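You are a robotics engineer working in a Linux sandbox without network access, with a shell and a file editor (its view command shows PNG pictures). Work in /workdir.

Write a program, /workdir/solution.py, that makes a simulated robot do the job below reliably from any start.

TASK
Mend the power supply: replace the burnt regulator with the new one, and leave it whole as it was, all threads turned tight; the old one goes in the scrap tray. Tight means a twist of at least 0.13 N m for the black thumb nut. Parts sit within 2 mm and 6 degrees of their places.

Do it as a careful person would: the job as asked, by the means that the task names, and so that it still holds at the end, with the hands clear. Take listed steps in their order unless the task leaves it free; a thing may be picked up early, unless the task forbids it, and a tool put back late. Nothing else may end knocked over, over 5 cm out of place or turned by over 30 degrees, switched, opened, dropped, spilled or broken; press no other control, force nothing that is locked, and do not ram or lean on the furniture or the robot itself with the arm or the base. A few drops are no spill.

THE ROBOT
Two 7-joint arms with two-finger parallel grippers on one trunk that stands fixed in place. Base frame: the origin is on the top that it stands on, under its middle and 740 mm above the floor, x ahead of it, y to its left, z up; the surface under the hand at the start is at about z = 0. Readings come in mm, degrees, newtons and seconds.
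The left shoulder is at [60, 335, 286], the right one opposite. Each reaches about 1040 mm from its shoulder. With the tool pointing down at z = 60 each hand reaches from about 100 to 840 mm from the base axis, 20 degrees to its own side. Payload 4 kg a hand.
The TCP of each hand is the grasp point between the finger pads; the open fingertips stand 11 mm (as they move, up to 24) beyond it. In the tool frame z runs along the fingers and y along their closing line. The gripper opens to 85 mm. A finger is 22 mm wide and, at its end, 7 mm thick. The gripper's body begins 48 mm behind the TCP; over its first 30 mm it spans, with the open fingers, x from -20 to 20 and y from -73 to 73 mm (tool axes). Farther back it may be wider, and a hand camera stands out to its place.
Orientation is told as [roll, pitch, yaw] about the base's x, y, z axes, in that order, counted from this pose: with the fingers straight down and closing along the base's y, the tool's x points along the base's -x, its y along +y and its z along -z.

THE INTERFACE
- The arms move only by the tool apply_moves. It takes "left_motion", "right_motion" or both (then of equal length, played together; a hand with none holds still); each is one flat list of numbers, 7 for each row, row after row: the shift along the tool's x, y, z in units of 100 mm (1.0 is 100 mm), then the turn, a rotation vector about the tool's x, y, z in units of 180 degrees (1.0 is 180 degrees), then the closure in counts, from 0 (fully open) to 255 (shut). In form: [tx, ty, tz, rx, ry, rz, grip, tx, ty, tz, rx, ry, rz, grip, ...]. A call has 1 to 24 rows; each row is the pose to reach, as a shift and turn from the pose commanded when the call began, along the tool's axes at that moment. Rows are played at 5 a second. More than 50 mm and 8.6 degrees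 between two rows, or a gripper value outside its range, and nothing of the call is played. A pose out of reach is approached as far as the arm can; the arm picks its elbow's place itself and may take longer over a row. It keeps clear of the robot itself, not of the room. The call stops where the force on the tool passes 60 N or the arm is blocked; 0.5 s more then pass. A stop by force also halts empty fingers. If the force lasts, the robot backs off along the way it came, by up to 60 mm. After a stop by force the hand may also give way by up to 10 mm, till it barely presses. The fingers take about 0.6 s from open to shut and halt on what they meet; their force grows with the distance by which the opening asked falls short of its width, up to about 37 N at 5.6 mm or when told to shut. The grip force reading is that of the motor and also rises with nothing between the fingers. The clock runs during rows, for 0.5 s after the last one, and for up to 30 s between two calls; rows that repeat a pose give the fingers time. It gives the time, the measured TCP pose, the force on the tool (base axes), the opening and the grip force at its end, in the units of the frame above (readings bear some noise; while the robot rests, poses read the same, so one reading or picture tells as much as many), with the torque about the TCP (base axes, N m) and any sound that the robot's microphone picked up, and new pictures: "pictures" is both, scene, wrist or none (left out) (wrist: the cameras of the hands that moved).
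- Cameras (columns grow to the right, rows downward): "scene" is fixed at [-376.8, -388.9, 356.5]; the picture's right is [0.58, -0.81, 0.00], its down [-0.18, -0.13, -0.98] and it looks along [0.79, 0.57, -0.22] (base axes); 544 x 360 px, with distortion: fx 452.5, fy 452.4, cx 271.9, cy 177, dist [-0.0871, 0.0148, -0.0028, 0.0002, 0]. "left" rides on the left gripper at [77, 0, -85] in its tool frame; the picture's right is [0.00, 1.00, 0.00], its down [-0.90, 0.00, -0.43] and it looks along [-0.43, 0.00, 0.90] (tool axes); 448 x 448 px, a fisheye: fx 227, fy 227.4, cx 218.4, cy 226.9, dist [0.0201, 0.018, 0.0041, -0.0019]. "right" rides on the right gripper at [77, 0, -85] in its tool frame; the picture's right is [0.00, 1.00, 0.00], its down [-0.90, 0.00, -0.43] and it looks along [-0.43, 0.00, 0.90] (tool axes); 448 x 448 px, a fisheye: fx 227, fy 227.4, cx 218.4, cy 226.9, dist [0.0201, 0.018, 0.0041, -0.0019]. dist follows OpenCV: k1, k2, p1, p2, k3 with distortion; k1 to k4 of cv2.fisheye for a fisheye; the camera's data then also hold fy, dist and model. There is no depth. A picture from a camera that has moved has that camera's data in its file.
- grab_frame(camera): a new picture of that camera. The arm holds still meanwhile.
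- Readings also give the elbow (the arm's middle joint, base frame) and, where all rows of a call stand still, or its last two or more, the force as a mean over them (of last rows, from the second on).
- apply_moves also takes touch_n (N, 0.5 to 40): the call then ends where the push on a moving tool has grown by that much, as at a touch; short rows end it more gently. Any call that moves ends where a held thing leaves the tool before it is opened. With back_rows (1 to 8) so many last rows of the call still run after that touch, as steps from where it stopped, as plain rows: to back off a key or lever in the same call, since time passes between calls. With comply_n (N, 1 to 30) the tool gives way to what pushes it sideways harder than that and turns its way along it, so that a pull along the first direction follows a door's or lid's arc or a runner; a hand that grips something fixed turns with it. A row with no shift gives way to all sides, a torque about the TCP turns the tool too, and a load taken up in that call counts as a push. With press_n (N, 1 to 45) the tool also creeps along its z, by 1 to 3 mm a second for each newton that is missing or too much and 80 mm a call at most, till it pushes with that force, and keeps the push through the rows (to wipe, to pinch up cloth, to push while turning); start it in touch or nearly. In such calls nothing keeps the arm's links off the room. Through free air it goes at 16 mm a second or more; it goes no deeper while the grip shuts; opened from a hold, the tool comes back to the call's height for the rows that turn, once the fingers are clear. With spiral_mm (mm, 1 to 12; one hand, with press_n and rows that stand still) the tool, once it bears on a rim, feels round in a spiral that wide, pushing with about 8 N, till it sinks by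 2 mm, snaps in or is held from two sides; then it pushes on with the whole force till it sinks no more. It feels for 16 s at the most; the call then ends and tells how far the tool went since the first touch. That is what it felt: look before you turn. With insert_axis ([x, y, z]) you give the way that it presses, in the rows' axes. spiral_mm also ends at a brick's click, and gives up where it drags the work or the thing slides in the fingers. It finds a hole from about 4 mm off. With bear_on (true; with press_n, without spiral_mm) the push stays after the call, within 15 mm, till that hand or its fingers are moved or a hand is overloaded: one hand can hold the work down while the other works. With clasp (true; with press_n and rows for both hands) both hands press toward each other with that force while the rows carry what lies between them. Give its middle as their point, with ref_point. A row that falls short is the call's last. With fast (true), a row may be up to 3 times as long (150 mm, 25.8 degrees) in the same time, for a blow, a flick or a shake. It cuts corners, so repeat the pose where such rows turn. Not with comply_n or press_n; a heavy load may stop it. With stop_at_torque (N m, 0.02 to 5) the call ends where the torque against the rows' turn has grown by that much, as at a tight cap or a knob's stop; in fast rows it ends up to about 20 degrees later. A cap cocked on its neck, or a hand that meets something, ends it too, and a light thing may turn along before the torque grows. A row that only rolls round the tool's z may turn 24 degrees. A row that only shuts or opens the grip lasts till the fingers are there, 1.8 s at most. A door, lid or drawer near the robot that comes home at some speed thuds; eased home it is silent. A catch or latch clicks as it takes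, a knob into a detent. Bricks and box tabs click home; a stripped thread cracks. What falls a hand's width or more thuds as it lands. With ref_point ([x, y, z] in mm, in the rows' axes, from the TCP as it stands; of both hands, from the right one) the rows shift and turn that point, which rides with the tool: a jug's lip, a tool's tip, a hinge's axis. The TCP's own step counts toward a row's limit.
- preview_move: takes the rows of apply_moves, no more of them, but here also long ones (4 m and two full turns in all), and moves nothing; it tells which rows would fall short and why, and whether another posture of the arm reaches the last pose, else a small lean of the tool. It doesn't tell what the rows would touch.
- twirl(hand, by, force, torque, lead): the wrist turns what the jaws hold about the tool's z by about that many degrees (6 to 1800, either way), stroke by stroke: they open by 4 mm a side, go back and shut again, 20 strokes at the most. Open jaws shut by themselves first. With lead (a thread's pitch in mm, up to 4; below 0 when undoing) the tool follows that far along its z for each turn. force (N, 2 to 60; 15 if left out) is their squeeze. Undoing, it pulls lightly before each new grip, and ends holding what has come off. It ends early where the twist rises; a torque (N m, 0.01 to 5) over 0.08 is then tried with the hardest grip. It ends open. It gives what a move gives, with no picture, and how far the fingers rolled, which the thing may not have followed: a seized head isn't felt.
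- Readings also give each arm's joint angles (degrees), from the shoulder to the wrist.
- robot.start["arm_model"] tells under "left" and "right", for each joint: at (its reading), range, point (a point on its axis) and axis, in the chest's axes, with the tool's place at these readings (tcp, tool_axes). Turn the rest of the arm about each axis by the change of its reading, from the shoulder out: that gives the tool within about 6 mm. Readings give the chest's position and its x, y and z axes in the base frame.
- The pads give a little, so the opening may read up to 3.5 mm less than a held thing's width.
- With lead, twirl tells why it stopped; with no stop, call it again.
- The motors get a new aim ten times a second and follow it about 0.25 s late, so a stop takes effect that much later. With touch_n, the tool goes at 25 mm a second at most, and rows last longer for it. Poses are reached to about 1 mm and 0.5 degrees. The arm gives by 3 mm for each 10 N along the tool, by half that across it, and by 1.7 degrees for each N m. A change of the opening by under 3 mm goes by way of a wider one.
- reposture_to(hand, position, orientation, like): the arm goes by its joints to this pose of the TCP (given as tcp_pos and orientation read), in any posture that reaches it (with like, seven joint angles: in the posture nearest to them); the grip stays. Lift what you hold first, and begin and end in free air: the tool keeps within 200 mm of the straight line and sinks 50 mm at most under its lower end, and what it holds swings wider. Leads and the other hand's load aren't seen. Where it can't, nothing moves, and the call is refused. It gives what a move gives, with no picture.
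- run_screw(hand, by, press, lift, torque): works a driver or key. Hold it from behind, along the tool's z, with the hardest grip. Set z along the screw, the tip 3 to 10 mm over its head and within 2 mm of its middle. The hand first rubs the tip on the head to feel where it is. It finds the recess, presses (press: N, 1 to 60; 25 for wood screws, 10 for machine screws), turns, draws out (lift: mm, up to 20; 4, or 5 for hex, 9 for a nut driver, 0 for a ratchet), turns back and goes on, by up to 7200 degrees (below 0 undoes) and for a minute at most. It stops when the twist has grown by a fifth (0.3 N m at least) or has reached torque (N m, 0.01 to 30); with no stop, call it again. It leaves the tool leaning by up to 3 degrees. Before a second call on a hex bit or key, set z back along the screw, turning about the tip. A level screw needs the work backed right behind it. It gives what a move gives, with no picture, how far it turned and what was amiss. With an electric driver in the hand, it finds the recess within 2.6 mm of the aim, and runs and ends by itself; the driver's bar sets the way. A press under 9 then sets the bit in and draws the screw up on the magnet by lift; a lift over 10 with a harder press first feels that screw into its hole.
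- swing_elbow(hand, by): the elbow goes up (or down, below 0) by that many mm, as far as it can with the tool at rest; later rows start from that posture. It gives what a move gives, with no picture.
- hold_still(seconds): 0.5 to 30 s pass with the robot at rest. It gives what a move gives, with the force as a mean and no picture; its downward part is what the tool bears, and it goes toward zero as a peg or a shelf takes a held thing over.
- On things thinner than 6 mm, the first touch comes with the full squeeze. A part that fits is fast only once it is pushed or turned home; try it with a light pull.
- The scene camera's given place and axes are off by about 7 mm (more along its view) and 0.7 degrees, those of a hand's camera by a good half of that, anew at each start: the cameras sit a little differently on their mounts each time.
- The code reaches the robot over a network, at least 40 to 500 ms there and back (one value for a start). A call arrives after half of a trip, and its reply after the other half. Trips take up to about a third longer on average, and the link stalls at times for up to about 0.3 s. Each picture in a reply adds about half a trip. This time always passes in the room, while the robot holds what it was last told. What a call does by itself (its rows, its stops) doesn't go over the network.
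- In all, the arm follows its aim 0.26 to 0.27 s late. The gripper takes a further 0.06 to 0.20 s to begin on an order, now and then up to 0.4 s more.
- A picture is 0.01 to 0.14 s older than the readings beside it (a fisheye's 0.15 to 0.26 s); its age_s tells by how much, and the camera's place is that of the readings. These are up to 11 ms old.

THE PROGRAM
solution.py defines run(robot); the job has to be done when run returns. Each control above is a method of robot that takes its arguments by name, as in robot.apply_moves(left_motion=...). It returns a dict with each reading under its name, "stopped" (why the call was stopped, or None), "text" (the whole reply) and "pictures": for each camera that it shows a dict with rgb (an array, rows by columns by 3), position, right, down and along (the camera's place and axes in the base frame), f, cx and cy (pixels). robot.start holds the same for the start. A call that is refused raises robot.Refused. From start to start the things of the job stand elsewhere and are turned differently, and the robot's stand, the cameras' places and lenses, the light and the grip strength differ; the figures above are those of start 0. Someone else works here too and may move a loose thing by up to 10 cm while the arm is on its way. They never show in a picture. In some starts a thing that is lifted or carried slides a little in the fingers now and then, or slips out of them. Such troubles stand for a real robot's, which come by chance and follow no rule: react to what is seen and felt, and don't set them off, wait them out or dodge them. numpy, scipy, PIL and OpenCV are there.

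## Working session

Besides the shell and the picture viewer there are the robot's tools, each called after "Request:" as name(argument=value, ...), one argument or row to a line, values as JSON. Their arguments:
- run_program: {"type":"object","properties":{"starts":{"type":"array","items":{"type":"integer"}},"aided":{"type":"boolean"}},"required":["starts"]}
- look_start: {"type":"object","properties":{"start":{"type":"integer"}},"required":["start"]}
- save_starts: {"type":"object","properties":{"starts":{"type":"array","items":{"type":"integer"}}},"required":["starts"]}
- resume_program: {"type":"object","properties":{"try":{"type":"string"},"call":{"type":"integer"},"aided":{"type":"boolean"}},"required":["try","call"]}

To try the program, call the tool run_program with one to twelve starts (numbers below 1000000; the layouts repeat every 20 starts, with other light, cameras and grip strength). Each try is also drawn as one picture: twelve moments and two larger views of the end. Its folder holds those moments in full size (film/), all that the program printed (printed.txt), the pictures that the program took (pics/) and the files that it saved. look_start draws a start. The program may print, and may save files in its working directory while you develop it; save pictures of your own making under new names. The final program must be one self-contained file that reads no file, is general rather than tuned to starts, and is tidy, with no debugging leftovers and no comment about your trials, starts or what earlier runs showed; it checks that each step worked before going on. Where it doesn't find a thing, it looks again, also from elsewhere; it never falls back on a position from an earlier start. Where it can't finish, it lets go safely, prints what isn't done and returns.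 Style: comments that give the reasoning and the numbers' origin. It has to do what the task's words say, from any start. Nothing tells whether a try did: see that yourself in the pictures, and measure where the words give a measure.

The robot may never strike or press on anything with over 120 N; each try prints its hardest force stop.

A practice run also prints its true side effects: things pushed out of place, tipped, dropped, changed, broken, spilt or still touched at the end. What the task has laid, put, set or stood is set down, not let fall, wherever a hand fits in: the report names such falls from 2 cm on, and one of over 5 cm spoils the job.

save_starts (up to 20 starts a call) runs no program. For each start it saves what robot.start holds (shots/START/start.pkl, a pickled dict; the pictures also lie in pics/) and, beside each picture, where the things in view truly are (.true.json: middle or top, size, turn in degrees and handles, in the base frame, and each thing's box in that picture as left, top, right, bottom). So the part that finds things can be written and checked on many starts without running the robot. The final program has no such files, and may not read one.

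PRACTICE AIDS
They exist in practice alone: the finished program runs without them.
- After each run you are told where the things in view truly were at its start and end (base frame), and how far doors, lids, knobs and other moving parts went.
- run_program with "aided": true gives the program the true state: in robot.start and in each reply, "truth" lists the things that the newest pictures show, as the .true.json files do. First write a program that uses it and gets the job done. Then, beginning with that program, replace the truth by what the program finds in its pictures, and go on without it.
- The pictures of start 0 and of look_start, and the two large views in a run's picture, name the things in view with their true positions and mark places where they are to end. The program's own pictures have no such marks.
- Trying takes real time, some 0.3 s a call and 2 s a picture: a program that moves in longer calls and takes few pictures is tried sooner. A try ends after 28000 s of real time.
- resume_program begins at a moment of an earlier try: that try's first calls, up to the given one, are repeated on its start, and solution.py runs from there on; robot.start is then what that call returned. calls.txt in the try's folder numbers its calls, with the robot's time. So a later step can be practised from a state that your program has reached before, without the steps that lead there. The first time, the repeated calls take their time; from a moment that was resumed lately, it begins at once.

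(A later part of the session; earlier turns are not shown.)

Request:
run_program(
  starts=[120,121,122,123,124,125,126,127,128,129,130,131],
  aided=true,
)

```text
start 120: the program ran to its end; ended at 2072 s after 1094 calls; force stops 0; side effects: none; picture: runs/026_start120/film.png
truly, at the start (base frame, mm): power supply case middle [284.0, 149.0, 55.0], turned -100.0 degrees; regulator middle [160.0, 57.0, 7.0], turned 171.0 degrees; supply cover middle [290.0, 148.0, 84.0], turned -100.0 degrees; black thumb nut middle [299.0, 199.0, 109.0], turned -100.0 degrees; black thumb nut middle [282.0, 96.0, 109.0], turned -100.0 degrees; scrap tray top [307.0, -84.0, 4.0], turned -44.0 degrees; oscilloscope time knob middle [576.0, 489.0, 115.0], turned to 0.0 degrees (shut 0.0, open 270.0); oscilloscope scale knob middle [574.0, 531.0, 115.0], turned to 0.0 degrees (shut 0.0, open 270.0); oscilloscope level knob middle [575.0, 511.0, 72.0], turned to 0.0 degrees (shut 0.0, open 270.0); sixth socket switch middle [756.0, 405.0, 337.0], turned to 7.0 degrees (shut -7.0, open 7.0); scrap tray middle [307.0, -84.0, 13.0], turned -44.0 degrees; fifth socket switch middle [756.0, 435.0, 337.0], turned to -7.0 degrees (shut -7.0, open 7.0); power supply leaflet middle [565.0, 116.0, 133.0], turned -93.0 degrees; oscilloscope middle [644.0, 620.0, 80.0], turned -87.0 degrees; tool box lid middle [613.0, -380.0, 167.0], turned to -0.0 degrees (shut 0.0, open 105.0); oscilloscope power button middle [569.0, 742.0, 19.0], slid to -0.0 (shut 0.0, open 2.0)
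truly, at the end (base frame, mm): power supply case middle [285.0, 149.0, 55.0], turned -99.0 degrees; regulator middle [291.0, 148.0, 55.0], turned 81.0 degrees; supply cover middle [290.0, 148.0, 84.0], turned -99.0 degrees; black thumb nut middle [298.0, 199.0, 109.0], turned 54.0 degrees; black thumb nut middle [283.0, 96.0, 109.0], turned 46.0 degrees; burnt regulator middle [309.0, -83.0, 11.0], turned -133.0 degrees; scrap tray top [307.0, -84.0, 4.0], turned -44.0 degrees; scrap tray middle [307.0, -84.0, 13.0], turned -44.0 degrees; power supply leaflet middle [565.0, 116.0, 133.0], turned -93.0 degrees; oscilloscope scale knob middle [574.0, 531.0, 115.0], turned to 0.0 degrees (shut 0.0, open 270.0); oscilloscope time knob middle [576.0, 489.0, 115.0], turned to 0.0 degrees (shut 0.0, open 270.0); oscilloscope level knob middle [575.0, 511.0, 72.0], turned to 0.0 degrees (shut 0.0, open 270.0); oscilloscope middle [644.0, 620.0, 80.0], turned -87.0 degrees
truly, parts that move: oscilloscope time knob turns from 0 (shut) to 270 (open) degrees: 0 at the start, 0 to 0 on the way, 0 at the end; oscilloscope scale knob turns from 0 (shut) to 270 (open) degrees: 0 at the start, 0 to 0 on the way, 0 at the end; oscilloscope level knob turns from 0 (shut) to 270 (open) degrees: 0 at the start, 0 to 0 on the way, 0 at the end; sixth socket switch turns from -7 (shut) to 7 (open) degrees: 7 at the start, 7 to 7 on the way, 7 at the end; fifth socket switch turns from -7 (shut) to 7 (open) degrees: -7 at the start, -7 to -7 on the way, -7 at the end; tool box lid turns from 0 (shut) to 105 (open) degrees: -0 at the start, -0 to -0 on the way, -0 at the end; oscilloscope power button slides from 0 (shut) to 2 (open) mm: -0 at the start, -0 to -0 on the way, -0 at the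 end
[324] Trying again: the new regulator slipped out.
[355] Trying again: the new regulator slipped out.
[521] Trying again: the cover slipped out.
[680] Trying again: the second nut slipped out.
[706] Trying again: something is in the way.
[738] Trying again: the fingers missed.
[771] Trying again: the fingers missed.
[776] Trying again: the hand fell short of its goal.
[808] Trying again: the fingers missed.
[840] Trying again: the second nut slipped out.
[875] Trying again: the fingers missed.
[902] Trying again: something is in the way.
[946] Trying again: the second nut needs another look.
[985] Trying again: the second nut needs another look.
[1093] Done: the new regulator is in, the supply is closed, and the burnt one is in the scrap tray.

start 121: the program ran to its end; ended at 1438 s after 707 calls; force stops 0; side effects: none; picture: runs/026_start121/film.png
truly, at the start (base frame, mm): power supply case middle [274.0, 233.0, 55.0], turned -92.0 degrees; regulator middle [354.0, 48.0, 7.0], turned -39.0 degrees; supply cover middle [280.0, 233.0, 84.0], turned -92.0 degrees; black thumb nut middle [282.0, 285.0, 109.0], turned -92.0 degrees; black thumb nut middle [278.0, 181.0, 109.0], turned -92.0 degrees; scrap tray top [434.0, -160.0, 4.0], turned -90.0 degrees; power supply leaflet middle [537.0, 183.0, 133.0], turned -88.0 degrees; oscilloscope time knob middle [676.0, 489.0, 115.0], turned to 0.0 degrees (shut 0.0, open 270.0); oscilloscope scale knob middle [674.0, 531.0, 115.0], turned to 0.0 degrees (shut 0.0, open 270.0); scrap tray middle [434.0, -160.0, 13.0], turned -90.0 degrees; oscilloscope level knob middle [675.0, 511.0, 72.0], turned to 0.0 degrees (shut 0.0, open 270.0); sixth socket switch middle [856.0, 405.0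, 337.0], turned to 7.0 degrees (shut -7.0, open 7.0)
truly, at the end (base frame, mm): power supply case middle [274.0, 233.0, 55.0], turned -92.0 degrees; regulator middle [280.0, 232.0, 55.0], turned 88.0 degrees; supply cover middle [280.0, 232.0, 84.0], turned -92.0 degrees; black thumb nut middle [282.0, 285.0, 109.0], turned 150.0 degrees; black thumb nut middle [278.0, 181.0, 109.0], turned 25.0 degrees; burnt regulator middle [436.0, -158.0, 11.0], turned -134.0 degrees; scrap tray top [434.0, -160.0, 4.0], turned -90.0 degrees; power supply leaflet middle [537.0, 183.0, 133.0], turned -88.0 degrees; oscilloscope scale knob middle [674.0, 531.0, 115.0], turned to 0.0 degrees (shut 0.0, open 270.0); oscilloscope time knob middle [676.0, 489.0, 115.0], turned to 0.0 degrees (shut 0.0, open 270.0)
truly, parts that move: oscilloscope time knob turns from 0 (shut) to 270 (open) degrees: 0 at the start, 0 to 0 on the way, 0 at the end; oscilloscope scale knob turns from 0 (shut) to 270 (open) degrees: 0 at the start, 0 to 0 on the way, 0 at the end; oscilloscope level knob turns from 0 (shut) to 270 (open) degrees: 0 at the start, 0 to 0 on the way, 0 at the end; sixth socket switch turns from -7 (shut) to 7 (open) degrees: 7 at the start, 7 to 7 on the way, 7 at the end; tool box lid turns from 0 (shut) to 105 (open) degrees: -0 at the start, -0 to -0 on the way, -0 at the end
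[346] Trying again: the heat sink slipped out.
[509] Trying again: the first nut slipped out.
[706] Done: the new regulator is in, the supply is closed, and the burnt one is in the scrap tray.

start 122: the program ran to its end; ended at 1690 s after 857 calls; force stops 0; side effects: none; picture: runs/026_start122/film.png
truly, at the start (base frame, mm): power supply case middle [327.0, 224.0, 55.0], turned -47.0 degrees; regulator middle [281.0, -35.0, 7.0], turned -12.0 degrees; supply cover middle [332.0, 228.0, 84.0], turned -47.0 degrees; black thumb nut middle [296.0, 266.0, 109.0], turned -47.0 degrees; black thumb nut middle [367.0, 190.0, 109.0], turned -47.0 degrees; scrap tray top [384.0, -60.0, 4.0], turned -90.0 degrees; oscilloscope time knob middle [626.0, 589.0, 115.0], turned to 0.0 degrees (shut 0.0, open 270.0); oscilloscope scale knob middle [624.0, 631.0, 115.0], turned to 0.0 degrees (shut 0.0, open 270.0); oscilloscope level knob middle [625.0, 611.0, 72.0], turned to 0.0 degrees (shut 0.0, open 270.0); scrap tray middle [384.0, -60.0, 13.0], turned -90.0 degrees; oscilloscope middle [694.0, 720.0, 80.0], turned -87.0 degrees; power supply leaflet middle [647.0, 189.0, 133.0], turned -90.0 degrees
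truly, at the end (base frame, mm): power supply case middle [327.0, 223.0, 55.0], turned -47.0 degrees; regulator middle [332.0, 227.0, 55.0], turned 133.0 degrees; heat sink middle [332.0, 227.0, 76.0], turned -47.0 degrees; cooling fan middle [332.0, 227.0, 91.0], turned -47.0 degrees; supply cover middle [169.0, 93.0, 41.0], turned -51.0 degrees; black thumb nut middle [152.0, 157.0, 6.0], turned 41.0 degrees; black thumb nut middle [420.0, 91.0, 6.0], turned -119.0 degrees; burnt regulator middle [383.0, -60.0, 11.0], turned -135.0 degrees; scrap tray top [384.0, -60.0, 4.0], turned -90.0 degrees; scrap tray middle [384.0, -60.0, 13.0], turned -90.0 degrees; oscilloscope time knob middle [626.0, 589.0, 115.0], turned to 0.0 degrees (shut 0.0, open 270.0); oscilloscope scale knob middle [624.0, 631.0, 115.0], turned to 0.0 degrees (shut 0.0, open 270.0); oscilloscope level knob middle [625.0, 611.0, 72.0], turned to 0.0 degrees (shut 0.0, open 270.0)
truly, parts that move: oscilloscope time knob turns from 0 (shut) to 270 (open) degrees: 0 at the start, 0 to 0 on the way, 0 at the end; oscilloscope scale knob turns from 0 (shut) to 270 (open) degrees: 0 at the start, 0 to 0 on the way, 0 at the end; oscilloscope level knob turns from 0 (shut) to 270 (open) degrees: 0 at the start, 0 to 0 on the way, 0 at the end; tool box lid turns from 0 (shut) to 105 (open) degrees: -0 at the start, -0 to -0 on the way, -0 at the end
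[399] Trying again: the fan slipped out.
[482] Trying again: the cover was not where it was last seen.
[502] Trying again: the cover slipped out.
[548] Trying again: something is in the way.
[576] Trying again: something is in the way.
[598] Trying again: every grip on the cover has been tried.
[626] Trying again: something is in the way.
[654] Trying again: something is in the way.
[676] Trying again: every grip on the cover has been tried.
[703] Trying again: something is in the way.
[730] Trying again: something is in the way.
[752] Trying again: every grip on the cover has been tried.
[778] Trying again: something is in the way.
[805] Trying again: something is in the way.
[827] Trying again: every grip on the cover has been tried.
[853] Trying again: something is in the way.
[853] Stopped: the step went wrong fifteen times. Not done: fit the cover; screw the first nut tight; screw the second nut tight.
[857] The hand is not clear: the hand fell short of its goal.

start 123: the program ran to its end; ended at 1235 s after 740 calls; force stops 0; side effects: none; picture: runs/026_start123/film.png
truly, at the start (base frame, mm): power supply case middle [235.0, 141.0, 55.0], turned -119.0 degrees; regulator middle [264.0, -29.0, 7.0], turned -116.0 degrees; supply cover middle [241.0, 138.0, 84.0], turned -119.0 degrees; black thumb nut middle [266.0, 184.0, 109.0], turned -119.0 degrees; black thumb nut middle [215.0, 93.0, 109.0], turned -119.0 degrees; scrap tray top [384.0, -160.0, 4.0], turned -90.0 degrees; oscilloscope time knob middle [626.0, 489.0, 115.0], turned to 0.0 degrees (shut 0.0, open 270.0); oscilloscope scale knob middle [624.0, 531.0, 115.0], turned to 0.0 degrees (shut 0.0, open 270.0); oscilloscope level knob middle [625.0, 511.0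, 72.0], turned to 0.0 degrees (shut 0.0, open 270.0); scrap tray middle [384.0, -160.0, 13.0], turned -90.0 degrees; power supply leaflet middle [625.0, 53.0, 133.0], turned -88.0 degrees; oscilloscope middle [694.0, 620.0, 80.0], turned -87.0 degrees
truly, at the end (base frame, mm): power supply case middle [236.0, 141.0, 55.0], turned -119.0 degrees; regulator middle [241.0, 138.0, 55.0], turned 61.0 degrees; supply cover middle [241.0, 138.0, 84.0], turned 61.0 degrees; black thumb nut middle [266.0, 183.0, 109.0], turned 22.0 degrees; black thumb nut middle [216.0, 92.0, 109.0], turned 4.0 degrees; burnt regulator middle [386.0, -157.0, 11.0], turned -135.0 degrees; scrap tray top [384.0, -160.0, 4.0], turned -90.0 degrees; oscilloscope scale knob middle [624.0, 531.0, 115.0], turned to 0.0 degrees (shut 0.0, open 270.0); oscilloscope time knob middle [626.0, 489.0, 115.0], turned to 0.0 degrees (shut 0.0, open 270.0); scrap tray middle [384.0, -160.0, 13.0], turned -90.0 degrees; oscilloscope level knob middle [625.0, 511.0, 72.0], turned to 0.0 degrees (shut 0.0, open 270.0); power supply leaflet middle [625.0, 53.0, 133.0], turned -88.0 degrees
truly, parts that move: oscilloscope time knob turns from 0 (shut) to 270 (open) degrees: 0 at the start, 0 to 0 on the way, 0 at the end; oscilloscope scale knob turns from 0 (shut) to 270 (open) degrees: 0 at the start, 0 to 0 on the way, 0 at the end; oscilloscope level knob turns from 0 (shut) to 270 (open) degrees: 0 at the start, 0 to 0 on the way, 0 at the end; tool box lid turns from 0 (shut) to 105 (open) degrees: -0 at the start, -0 to -0 on the way, -0 at the end
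[325] Trying again: the new regulator slipped out.
[465] Trying again: the cover slipped out.
[527] Trying again: the cover needs another look.
[739] Done: the new regulator is in, the supply is closed, and the burnt one is in the scrap tray.

start 124: the program ran to its end; ended at 1297 s after 661 calls; force stops 0; side effects: none; picture: runs/026_start124/film.png
truly, at the start (base frame, mm): power supply case middle [284.0, 233.0, 55.0], turned -114.0 degrees; regulator middle [194.0, -42.0, 7.0], turned 133.0 degrees; supply cover middle [290.0, 230.0, 84.0], turned -114.0 degrees; black thumb nut middle [311.0, 278.0, 109.0], turned -114.0 degrees; black thumb nut middle [269.0, 183.0, 109.0], turned -114.0 degrees; scrap tray top [352.0, 27.0, 4.0], turned -170.0 degrees; scrap tray middle [352.0, 27.0, 13.0], turned -170.0 degrees; power supply leaflet middle [577.0, 4.0, 133.0], turned -91.0 degrees; oscilloscope scale knob middle [674.0, 481.0, 115.0], turned to 0.0 degrees (shut 0.0, open 270.0); oscilloscope time knob middle [676.0, 439.0, 115.0], turned to 0.0 degrees (shut 0.0, open 270.0); oscilloscope level knob middle [675.0, 461.0, 72.0], turned to 0.0 degrees (shut 0.0, open 270.0); oscilloscope power button middle [669.0, 691.0, 19.0], slid to -0.0 (shut 0.0, open 2.0); oscilloscope middle [744.0, 570.0, 80.0], turned -87.0 degrees
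truly, at the end (base frame, mm): power supply case middle [290.0, 233.0, 55.0], turned -116.0 degrees; supply cover middle [295.0, 231.0, 84.0], turned -116.0 degrees; black thumb nut middle [318.0, 278.0, 113.0], turned -165.0 degrees; black thumb nut middle [192.0, 44.0, 6.0], turned -12.0 degrees; burnt regulator middle [353.0, 26.0, 11.0], turned -125.0 degrees; scrap tray top [352.0, 27.0, 4.0], turned -170.0 degrees; scrap tray middle [352.0, 27.0, 13.0], turned -170.0 degrees; power supply leaflet middle [577.0, 4.0, 133.0], turned -91.0 degrees; oscilloscope time knob middle [676.0, 439.0, 115.0], turned to 0.0 degrees (shut 0.0, open 270.0); oscilloscope scale knob middle [674.0, 481.0, 115.0], turned to 0.0 degrees (shut 0.0, open 270.0)
truly, parts that move: oscilloscope scale knob turns from 0 (shut) to 270 (open) degrees: 0 at the start, 0 to 0 on the way, 0 at the end; oscilloscope time knob turns from 0 (shut) to 270 (open) degrees: 0 at the start, 0 to 0 on the way, 0 at the end; oscilloscope level knob turns from 0 (shut) to 270 (open) degrees: 0 at the start, 0 to 0 on the way, 0 at the end; oscilloscope power button slides from 0 (shut) to 2 (open) mm: -0 at the start, -0 to -0 on the way, -0 at the end
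[323] Trying again: the new regulator slipped out.
[512] Trying again: the first nut slipped out.
[568] Trying again: the thread did not catch.
[573] Trying again: the hand fell short of its goal.
[575] Trying again: the hand was stopped.
[580] Trying again: the hand fell short of its goal.
[585] Trying again: the hand fell short of its goal.
[587] Trying again: the hand was stopped.
[592] Trying again: the hand fell short of its goal.
[596] Trying again: the first nut slipped out.
[619] Trying again: the hand's way is barred.
[651] Trying again: the hand fell short of its goal.
[653] Stopped: the arm has struck something. Not done: screw the first nut tight; screw the second nut tight.

start 125: the program ran to its end; ended at 1338 s after 672 calls; force stops 0; side effects: none; picture: runs/026_start125/film.png
truly, at the start (base frame, mm): power supply case middle [445.0, 241.0, 55.0], turned -76.0 degrees; regulator middle [279.0, -47.0, 7.0], turned 174.0 degrees; supply cover middle [450.0, 243.0, 84.0], turned -76.0 degrees; black thumb nut middle [438.0, 293.0, 109.0], turned -76.0 degrees; black thumb nut middle [463.0, 192.0, 109.0], turned -76.0 degrees; scrap tray top [413.0, -37.0, 4.0], turned 170.0 degrees; scrap tray middle [413.0, -37.0, 13.0], turned 170.0 degrees; oscilloscope time knob middle [676.0, 539.0, 115.0], turned to 0.0 degrees (shut 0.0, open 270.0); oscilloscope scale knob middle [674.0, 581.0, 115.0], turned to 0.0 degrees (shut 0.0, open 270.0); oscilloscope level knob middle [675.0, 561.0, 72.0], turned to 0.0 degrees (shut 0.0, open 270.0); sixth socket switch middle [856.0, 455.0, 337.0], turned to 7.0 degrees (shut -7.0, open 7.0); power supply leaflet middle [684.0, 161.0, 133.0], turned -82.0 degrees; fifth socket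 switch middle [856.0, 485.0, 337.0], turned to -7.0 degrees (shut -7.0, open 7.0)
truly, at the end (base frame, mm): power supply case middle [443.0, 241.0, 55.0], turned -76.0 degrees; supply cover middle [449.0, 243.0, 84.0], turned -76.0 degrees; black thumb nut middle [436.0, 293.0, 109.0], turned 55.0 degrees; black thumb nut middle [461.0, 192.0, 109.0], turned -33.0 degrees; burnt regulator middle [413.0, -38.0, 11.0], turned -55.0 degrees; scrap tray top [413.0, -37.0, 4.0], turned 170.0 degrees; power supply leaflet middle [684.0, 161.0, 133.0], turned -82.0 degrees; scrap tray middle [413.0, -37.0, 13.0], turned 170.0 degrees; oscilloscope time knob middle [676.0, 539.0, 115.0], turned to 0.0 degrees (shut 0.0, open 270.0)
truly, parts that move: oscilloscope time knob turns from 0 (shut) to 270 (open) degrees: 0 at the start, 0 to 0 on the way, 0 at the end; oscilloscope scale knob turns from 0 (shut) to 270 (open) degrees: 0 at the start, 0 to 0 on the way, 0 at the end; oscilloscope level knob turns from 0 (shut) to 270 (open) degrees: 0 at the start, 0 to 0 on the way, 0 at the end; sixth socket switch turns from -7 (shut) to 7 (open) degrees: 7 at the start, 7 to 7 on the way, 7 at the end; fifth socket switch turns from -7 (shut) to 7 (open) degrees: -7 at the start, -7 to -7 on the way, -7 at the end; tool box lid turns from 0 (shut) to 105 (open) degrees: -0 at the start, -0 to -0 on the way, -0 at the end; oscilloscope power button slides from 0 (shut) to 2 (open) mm: -0 at the start, -0 to -0 on the way, -0 at the end
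[308] Trying again: the new regulator slipped out.
[368] Trying again: the heat sink has moved.
[374] Trying again: the heat sink was not where it was last seen.
[387] Trying again: the heat sink slipped out.
[671] Done: the new regulator is in, the supply is closed, and the burnt one is in the scrap tray.

start 126: the program ran to its end; ended at 1747 s after 922 calls; force stops 0; side effects: none; picture: runs/026_start126/film.png
truly, at the start (base frame, mm): power supply case middle [196.0, 91.0, 55.0], turned -66.0 degrees; regulator middle [394.0, -156.0, 7.0], turned 104.0 degrees; supply cover middle [202.0, 94.0, 84.0], turned -66.0 degrees; black thumb nut middle [181.0, 141.0, 109.0], turned -66.0 degrees; black thumb nut middle [223.0, 46.0, 109.0], turned -66.0 degrees; scrap tray top [434.0, -310.0, 4.0], turned -90.0 degrees; oscilloscope time knob middle [676.0, 339.0, 115.0], turned to 0.0 degrees (shut 0.0, open 270.0); oscilloscope scale knob middle [674.0, 381.0, 115.0], turned to 0.0 degrees (shut 0.0, open 270.0); scrap tray middle [434.0, -310.0, 13.0], turned -90.0 degrees; power supply leaflet middle [589.0, 70.0, 133.0], turned -96.0 degrees; oscilloscope level knob middle [675.0, 361.0, 72.0], turned to 0.0 degrees (shut 0.0, open 270.0); oscilloscope middle [744.0, 470.0, 80.0], turned -87.0 degrees
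truly, at the end (base frame, mm): power supply case middle [197.0, 89.0, 55.0], turned -66.0 degrees; supply cover middle [203.0, 92.0, 84.0], turned -66.0 degrees; black thumb nut middle [181.0, 139.0, 109.0], turned -67.0 degrees; black thumb nut middle [223.0, 44.0, 109.0], turned -2.0 degrees; burnt regulator middle [436.0, -311.0, 11.0], turned 180.0 degrees; scrap tray top [434.0, -310.0, 4.0], turned -90.0 degrees; power supply leaflet middle [589.0, 70.0, 133.0], turned -96.0 degrees; scrap tray middle [434.0, -310.0, 13.0], turned -90.0 degrees; tool box lid middle [713.0, -530.0, 167.0], turned to -0.0 degrees (shut 0.0, open 105.0)
truly, parts that move: oscilloscope time knob turns from 0 (shut) to 270 (open) degrees: 0 at the start, 0 to 0 on the way, 0 at the end; oscilloscope scale knob turns from 0 (shut) to 270 (open) degrees: 0 at the start, 0 to 0 on the way, 0 at the end; oscilloscope level knob turns from 0 (shut) to 270 (open) degrees: 0 at the start, 0 to 0 on the way, 0 at the end; tool box lid turns from 0 (shut) to 105 (open) degrees: -0 at the start, -0 to -0 on the way, -0 at the end
[315] Trying again: the new regulator slipped out.
[380] Trying again: the new regulator needs another look.
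[452] Trying again: the heat sink slipped out.
[555] Trying again: the heat sink needs another look.
[641] Trying again: the fan has moved.
[647] Trying again: the fan was not where it was last seen.
[663] Trying again: the fan slipped out.
[921] Done: the new regulator is in, the supply is closed, and the burnt one is in the scrap tray.

start 127: the program ran to its end; ended at 1170 s after 677 calls; force stops 0; side effects: none; picture: runs/026_start127/film.png
truly, at the start (base frame, mm): power supply case middle [264.0, 27.0, 55.0], turned -69.0 degrees; regulator middle [175.0, -150.0, 7.0], turned 122.0 degrees; supply cover middle [270.0, 29.0, 84.0], turned -69.0 degrees; black thumb nut middle [251.0, 77.0, 109.0], turned -69.0 degrees; black thumb nut middle [289.0, -20.0, 109.0], turned -69.0 degrees; scrap tray top [307.0, -163.0, 4.0], turned -85.0 degrees; tool box lid middle [613.0, -480.0, 167.0], turned to -0.0 degrees (shut 0.0, open 105.0); power supply leaflet middle [552.0, 47.0, 133.0], turned -69.0 degrees; scrap tray middle [307.0, -163.0, 13.0], turned -85.0 degrees; sixth socket switch middle [756.0, 305.0, 337.0], turned to 7.0 degrees (shut -7.0, open 7.0); tool box middle [614.0, -480.0, 62.0], turned -92.0 degrees; oscilloscope time knob middle [576.0, 389.0, 115.0], turned to 0.0 degrees (shut 0.0, open 270.0); fifth socket switch middle [756.0, 335.0, 337.0], turned to -7.0 degrees (shut -7.0, open 7.0); oscilloscope scale knob middle [574.0, 431.0, 115.0], turned to 0.0 degrees (shut 0.0, open 270.0); oscilloscope level knob middle [575.0, 411.0, 72.0], turned to 0.0 degrees (shut 0.0, open 270.0)
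truly, at the end (base frame, mm): power supply case middle [262.0, 26.0, 55.0], turned -69.0 degrees; regulator middle [268.0, 28.0, 55.0], turned 111.0 degrees; heat sink middle [267.0, 29.0, 76.0], turned -69.0 degrees; cooling fan middle [267.0, 28.0, 91.0], turned -69.0 degrees; supply cover middle [268.0, 29.0, 84.0], turned -69.0 degrees; black thumb nut middle [249.0, 77.0, 109.0], turned -124.0 degrees; black thumb nut middle [286.0, -20.0, 109.0], turned 91.0 degrees; burnt regulator middle [308.0, -163.0, 11.0], turned -86.0 degrees; scrap tray top [307.0, -163.0, 4.0], turned -85.0 degrees; scrap tray middle [307.0, -163.0, 13.0], turned -85.0 degrees; power supply leaflet middle [552.0, 47.0, 133.0], turned -69.0 degrees
truly, parts that move: tool box lid turns from 0 (shut) to 105 (open) degrees: -0 at the start, -0 to -0 on the way, -0 at the end; sixth socket switch turns from -7 (shut) to 7 (open) degrees: 7 at the start, 7 to 7 on the way, 7 at the end; oscilloscope time knob turns from 0 (shut) to 270 (open) degrees: 0 at the start, 0 to 0 on the way, 0 at the end; fifth socket switch turns from -7 (shut) to 7 (open) degrees: -7 at the start, -7 to -7 on the way, -7 at the end; oscilloscope scale knob turns from 0 (shut) to 270 (open) degrees: 0 at the start, 0 to 0 on the way, 0 at the end; oscilloscope level knob turns from 0 (shut) to 270 (open) degrees: 0 at the start, 0 to 0 on the way, 0 at the end; oscilloscope power button slides from 0 (shut) to 2 (open) mm: -0 at the start, -0 to -0 on the way, -0 at the end
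[320] Trying again: the new regulator slipped out.
[413] Trying again: the cover has moved.
[419] Trying again: the cover was not where it was last seen.
[433] Trying again: the cover slipped out.
[676] Done: the new regulator is in, the supply is closed, and the burnt one is in the scrap tray.

start 128: the program ran to its end; ended at 895 s after 498 calls; force stops 0; side effects: none; picture: runs/026_start128/film.png
truly, at the start (base frame, mm): power supply case middle [389.0, 138.0, 55.0], turned -95.0 degrees; regulator middle [383.0, -17.0, 7.0], turned 103.0 degrees; supply cover middle [395.0, 137.0, 84.0], turned -95.0 degrees; black thumb nut middle [399.0, 189.0, 109.0], turned -95.0 degrees; black thumb nut middle [391.0, 86.0, 109.0], turned -95.0 degrees; scrap tray top [303.0, -171.0, 4.0], turned 164.0 degrees; oscilloscope time knob middle [676.0, 439.0, 115.0], turned to 0.0 degrees (shut 0.0, open 270.0); oscilloscope scale knob middle [674.0, 481.0, 115.0], turned to 0.0 degrees (shut 0.0, open 270.0); oscilloscope level knob middle [675.0, 461.0, 72.0], turned to 0.0 degrees (shut 0.0, open 270.0); power supply leaflet middle [683.0, 86.0, 133.0], turned -80.0 degrees; scrap tray middle [303.0, -171.0, 13.0], turned 164.0 degrees; sixth socket switch middle [856.0, 355.0, 337.0], turned to 7.0 degrees (shut -7.0, open 7.0); fifth socket switch middle [856.0, 385.0, 337.0], turned to -7.0 degrees (shut -7.0, open 7.0); oscilloscope middle [744.0, 570.0, 80.0], turned -87.0 degrees
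truly, at the end (base frame, mm): power supply case middle [389.0, 138.0, 55.0], turned -95.0 degrees; regulator middle [395.0, 137.0, 55.0], turned 85.0 degrees; heat sink middle [252.0, 272.0, 14.0], turned -30.0 degrees; cooling fan middle [288.0, -40.0, 8.0], turned -90.0 degrees; supply cover middle [239.0, 92.0, 36.0], turned -90.0 degrees; black thumb nut middle [479.0, -17.0, 6.0], turned -80.0 degrees; black thumb nut middle [397.0, 296.0, 6.0], turned 78.0 degrees; burnt regulator middle [304.0, -171.0, 11.0], turned -60.0 degrees; scrap tray top [303.0, -171.0, 4.0], turned 164.0 degrees
truly, parts that move: oscilloscope time knob turns from 0 (shut) to 270 (open) degrees: 0 at the start, 0 to 0 on the way, 0 at the end; oscilloscope scale knob turns from 0 (shut) to 270 (open) degrees: 0 at the start, 0 to 0 on the way, 0 at the end; oscilloscope level knob turns from 0 (shut) to 270 (open) degrees: 0 at the start, 0 to 0 on the way, 0 at the end; sixth socket switch turns from -7 (shut) to 7 (open) degrees: 7 at the start, 7 to 7 on the way, 7 at the end; fifth socket switch turns from -7 (shut) to 7 (open) degrees: -7 at the start, -7 to -7 on the way, -7 at the end; tool box lid turns from 0 (shut) to 105 (open) degrees: -0 at the start, -0 to -0 on the way, -0 at the end; oscilloscope power button slides from 0 (shut) to 2 (open) mm: -0 at the start, -0 to -0 on the way, -0 at the end
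[339] Trying again: the heat sink slipped out.
[396] Trying again: something is in the way.
[403] Trying again: something is in the way.
[410] Trying again: something is in the way.
[417] Trying again: something is in the way.
[424] Trying again: something is in the way.
[431] Trying again: something is in the way.
[438] Trying again: something is in the way.
[445] Trying again: something is in the way.
[452] Trying again: something is in the way.
[459] Trying again: something is in the way.
[466] Trying again: something is in the way.
[473] Trying again: something is in the way.
[480] Trying again: something is in the way.
[487] Trying again: something is in the way.
[487] Stopped: the step went wrong fifteen times. Not done: fit the heat sink; fit the fan; fit the cover; screw the first nut tight; screw the second nut tight.

start 129: the program crashed; ended at 1041 s after 615 calls; force stops 0; side effects: supply nut2 is still touched; pressed on partition with the arm or base; picture: runs/026_start129/film.png
truly, at the start (base frame, mm): power supply case middle [304.0, -57.0, 55.0], turned 10.0 degrees; regulator middle [71.0, -80.0, 7.0], turned -17.0 degrees; supply cover middle [303.0, -51.0, 84.0], turned 10.0 degrees; black thumb nut middle [252.0, -61.0, 109.0], turned 10.0 degrees; black thumb nut middle [354.0, -42.0, 109.0], turned 10.0 degrees; scrap tray top [16.0, 160.0, 4.0], turned 90.0 degrees
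truly, at the end (base frame, mm): power supply case middle [304.0, -57.0, 55.0], turned 10.0 degrees; supply cover middle [302.0, -51.0, 84.0], turned 10.0 degrees; black thumb nut middle [240.0, -196.0, 6.0], turned 37.0 degrees; black thumb nut middle [318.0, 155.0, 118.0], turned 179.0 degrees; burnt regulator middle [16.0, 159.0, 11.0], turned 45.0 degrees; scrap tray top [16.0, 160.0, 4.0], turned 90.0 degrees; scrap tray middle [16.0, 160.0, 13.0], turned 90.0 degrees
truly, parts that move: tool box lid turns from 0 (shut) to 105 (open) degrees: -0 at the start, -0 to -0 on the way, -0 at the end
[411] Trying again: the fan slipped out.
[534] Trying again: the first nut slipped out.
[570] Trying again: the hand was stopped.
[573] Trying again: the hand's way is barred.
[576] Trying again: the hand's way is barred.
[579] Trying again: the hand's way is barred.
[582] Trying again: the hand's way is barred.
[585] Trying again: the hand's way is barred.
[588] Trying again: the hand's way is barred.
[591] Trying again: the hand's way is barred.
[594] Trying again: the hand's way is barred.
[597] Trying again: the hand's way is barred.
[600] Trying again: the hand's way is barred.
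[603] Trying again: the hand's way is barred.
[606] Trying again: the hand's way is barred.
[609] Trying again: the hand's way is barred.
[609] Stopped: the step went wrong fifteen times. Not done: screw the first nut tight; screw the second nut tight.
Traceback (most recent call last):
  File "solution.py", line 1728, in let_go
    self.set_aside()
    ~~~~~~~~~~~~~~^^
  File "solution.py", line 1527, in set_aside
    arm.travel(spot @ inv(arm.held))
    ~~~~~~~~~~^^^^^^^^^^^^^^^^^^^^^^
  File "solution.py", line 1086, in travel
    raise Upset("the hand was stopped")
<run_path>.Upset: the hand was stopped

During handling of the above exception, another exception occurred:

Traceback (most recent call last):
  File "solution.py", line 1879, in run
    try: _run(Spy(robot))
         ~~~~^^^^^^^^^^^^
  File "solution.py", line 1749, in run
    job.let_go()
    ~~~~~~~~~~^^
  File "solution.py", line 1731, in let_go
    arm.feel(raised(arm.aim, -(arm.tool @ arm.held)[2, 3] - 5), step=4)
    ~~~~~~~~^^^^^^^^^^^^^^^^^^^^^^^^^^^^^^^^^^^^^^^^^^^^^^^^^^^^^^^^^^^
  File "solution.py", line 1092, in feel
    touched = not self._play(self._way([goal], step, 4), touch_n=force)
                  ~~~~~~~~~~^^^^^^^^^^^^^^^^^^^^^^^^^^^^^^^^^^^^^^^^^^^
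  File "solution.py", line 1023, in _play
    raise Failed("the arm has struck something")
<run_path>.Failed: the arm has struck something

start 130: the program ran to its end; ended at 1295 s after 718 calls; force stops 0; side effects: none; picture: runs/026_start130/film.png
truly, at the start (base frame, mm): power supply case middle [133.0, 130.0, 55.0], turned -105.0 degrees; regulator middle [277.0, -248.0, 7.0], turned -89.0 degrees; supply cover middle [139.0, 129.0, 84.0], turned -105.0 degrees; black thumb nut middle [153.0, 179.0, 109.0], turned -105.0 degrees; black thumb nut middle [126.0, 79.0, 109.0], turned -105.0 degrees; scrap tray top [282.0, -105.0, 4.0], turned 54.0 degrees; oscilloscope scale knob middle [574.0, 481.0, 115.0], turned to 0.0 degrees (shut 0.0, open 270.0); oscilloscope time knob middle [576.0, 439.0, 115.0], turned to 0.0 degrees (shut 0.0, open 270.0); power supply leaflet middle [593.0, 49.0, 133.0], turned -89.0 degrees; oscilloscope level knob middle [575.0, 461.0, 72.0], turned to 0.0 degrees (shut 0.0, open 270.0); scrap tray middle [282.0, -105.0, 13.0], turned 54.0 degrees; oscilloscope middle [644.0, 570.0, 80.0], turned -87.0 degrees; fifth socket switch middle [756.0, 385.0, 337.0], turned to -7.0 degrees (shut -7.0, open 7.0); sixth socket switch middle [756.0, 355.0, 337.0], turned to 7.0 degrees (shut -7.0, open 7.0); oscilloscope power button middle [569.0, 691.0, 19.0], slid to -0.0 (shut 0.0, open 2.0)
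truly, at the end (base frame, mm): power supply case middle [135.0, 129.0, 55.0], turned -105.0 degrees; regulator middle [141.0, 127.0, 55.0], turned 75.0 degrees; supply cover middle [140.0, 127.0, 84.0], turned -105.0 degrees; black thumb nut middle [154.0, 178.0, 109.0], turned -57.0 degrees; black thumb nut middle [126.0, 77.0, 109.0], turned 8.0 degrees; burnt regulator middle [284.0, -104.0, 11.0], turned -126.0 degrees; scrap tray top [282.0, -105.0, 4.0], turned 54.0 degrees; oscilloscope scale knob middle [574.0, 481.0, 115.0], turned to 0.0 degrees (shut 0.0, open 270.0); scrap tray middle [282.0, -105.0, 13.0], turned 54.0 degrees; oscilloscope time knob middle [576.0, 439.0, 115.0], turned to 0.0 degrees (shut 0.0, open 270.0); oscilloscope level knob middle [575.0, 461.0, 72.0], turned to 0.0 degrees (shut 0.0, open 270.0); oscilloscope middle [644.0, 570.0, 80.0], turned -87.0 degrees
truly, parts that move: oscilloscope scale knob turns from 0 (shut) to 270 (open) degrees: 0 at the start, 0 to 0 on the way, 0 at the end; oscilloscope time knob turns from 0 (shut) to 270 (open) degrees: 0 at the start, 0 to 0 on the way, 0 at the end; oscilloscope level knob turns from 0 (shut) to 270 (open) degrees: 0 at the start, 0 to 0 on the way, 0 at the end; fifth socket switch turns from -7 (shut) to 7 (open) degrees: -7 at the start, -7 to -7 on the way, -7 at the end; sixth socket switch turns from -7 (shut) to 7 (open) degrees: 7 at the start, 7 to 7 on the way, 7 at the end; oscilloscope power button slides from 0 (shut) to 2 (open) mm: -0 at the start, -0 to -0 on the way, -0 at the end; tool box lid turns from 0 (shut) to 105 (open) degrees: -0 at the start, -0 to -0 on the way, -0 at the end
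[343] Trying again: the new regulator slipped out.
[613] Trying again: the second nut slipped out.
[717] Done: the new regulator is in, the supply is closed, and the burnt one is in the scrap tray.

start 131: the program ran to its end; ended at 1313 s after 787 calls; force stops 0; side effects: none; picture: runs/026_start131/film.png
truly, at the start (base frame, mm): power supply case middle [344.0, 230.0, 55.0], turned -22.0 degrees; regulator middle [216.0, 52.0, 7.0], turned -60.0 degrees; supply cover middle [346.0, 236.0, 84.0], turned -22.0 degrees; black thumb nut middle [298.0, 255.0, 109.0], turned -22.0 degrees; black thumb nut middle [395.0, 217.0, 109.0], turned -22.0 degrees; scrap tray top [358.0, 3.0, 4.0], turned 95.0 degrees; scrap tray middle [358.0, 3.0, 13.0], turned 95.0 degrees; oscilloscope scale knob middle [674.0, 581.0, 115.0], turned to 0.0 degrees (shut 0.0, open 270.0); oscilloscope time knob middle [676.0, 539.0, 115.0], turned to 0.0 degrees (shut 0.0, open 270.0); oscilloscope level knob middle [675.0, 561.0, 72.0], turned to 0.0 degrees (shut 0.0, open 270.0); power supply leaflet middle [641.0, 122.0, 133.0], turned -97.0 degrees; oscilloscope middle [744.0, 670.0, 80.0], turned -87.0 degrees; oscilloscope power button middle [669.0, 791.0, 19.0], slid to -0.0 (shut 0.0, open 2.0); fifth socket switch middle [856.0, 485.0, 337.0], turned to -7.0 degrees (shut -7.0, open 7.0); sixth socket switch middle [856.0, 455.0, 337.0], turned to 7.0 degrees (shut -7.0, open 7.0)
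truly, at the end (base frame, mm): power supply case middle [344.0, 230.0, 55.0], turned -22.0 degrees; supply cover middle [346.0, 235.0, 84.0], turned -22.0 degrees; black thumb nut middle [298.0, 255.0, 109.0], turned -100.0 degrees; black thumb nut middle [395.0, 216.0, 109.0], turned 121.0 degrees; burnt regulator middle [359.0, 3.0, 11.0], turned -39.0 degrees; power supply leaflet middle [641.0, 122.0, 133.0], turned -97.0 degrees; scrap tray middle [358.0, 3.0, 13.0], turned 95.0 degrees; oscilloscope scale knob middle [674.0, 581.0, 115.0], turned to 0.0 degrees (shut 0.0, open 270.0); oscilloscope time knob middle [676.0, 539.0, 115.0], turned to 0.0 degrees (shut 0.0, open 270.0)
truly, parts that move: oscilloscope scale knob turns from 0 (shut) to 270 (open) degrees: 0 at the start, 0 to 0 on the way, 0 at the end; oscilloscope time knob turns from 0 (shut) to 270 (open) degrees: 0 at the start, 0 to 0 on the way, 0 at the end; oscilloscope level knob turns from 0 (shut) to 270 (open) degrees: 0 at the start, 0 to 0 on the way, 0 at the end; oscilloscope power button slides from 0 (shut) to 2 (open) mm: -0 at the start, -0 to -0 on the way, -0 at the end; fifth socket switch turns from -7 (shut) to 7 (open) degrees: -7 at the start, -7 to -7 on the way, -7 at the end; sixth socket switch turns from -7 (shut) to 7 (open) degrees: 7 at the start, 7 to 7 on the way, 7 at the end; tool box lid turns from 0 (shut) to 105 (open) degrees: -0 at the start, -0 to -0 on the way, -0 at the end
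[403] Trying again: the cover has moved.
[409] Trying again: the cover was not where it was last seen.
[457] Trying again: the first nut slipped out.
[500] Trying again: the first nut needs another look.
[614] Trying again: the second nut slipped out.
[655] Trying again: the second nut needs another look.
[786] Done: the new regulator is in, the supply is closed, and the burnt one is in the scrap tray.
```

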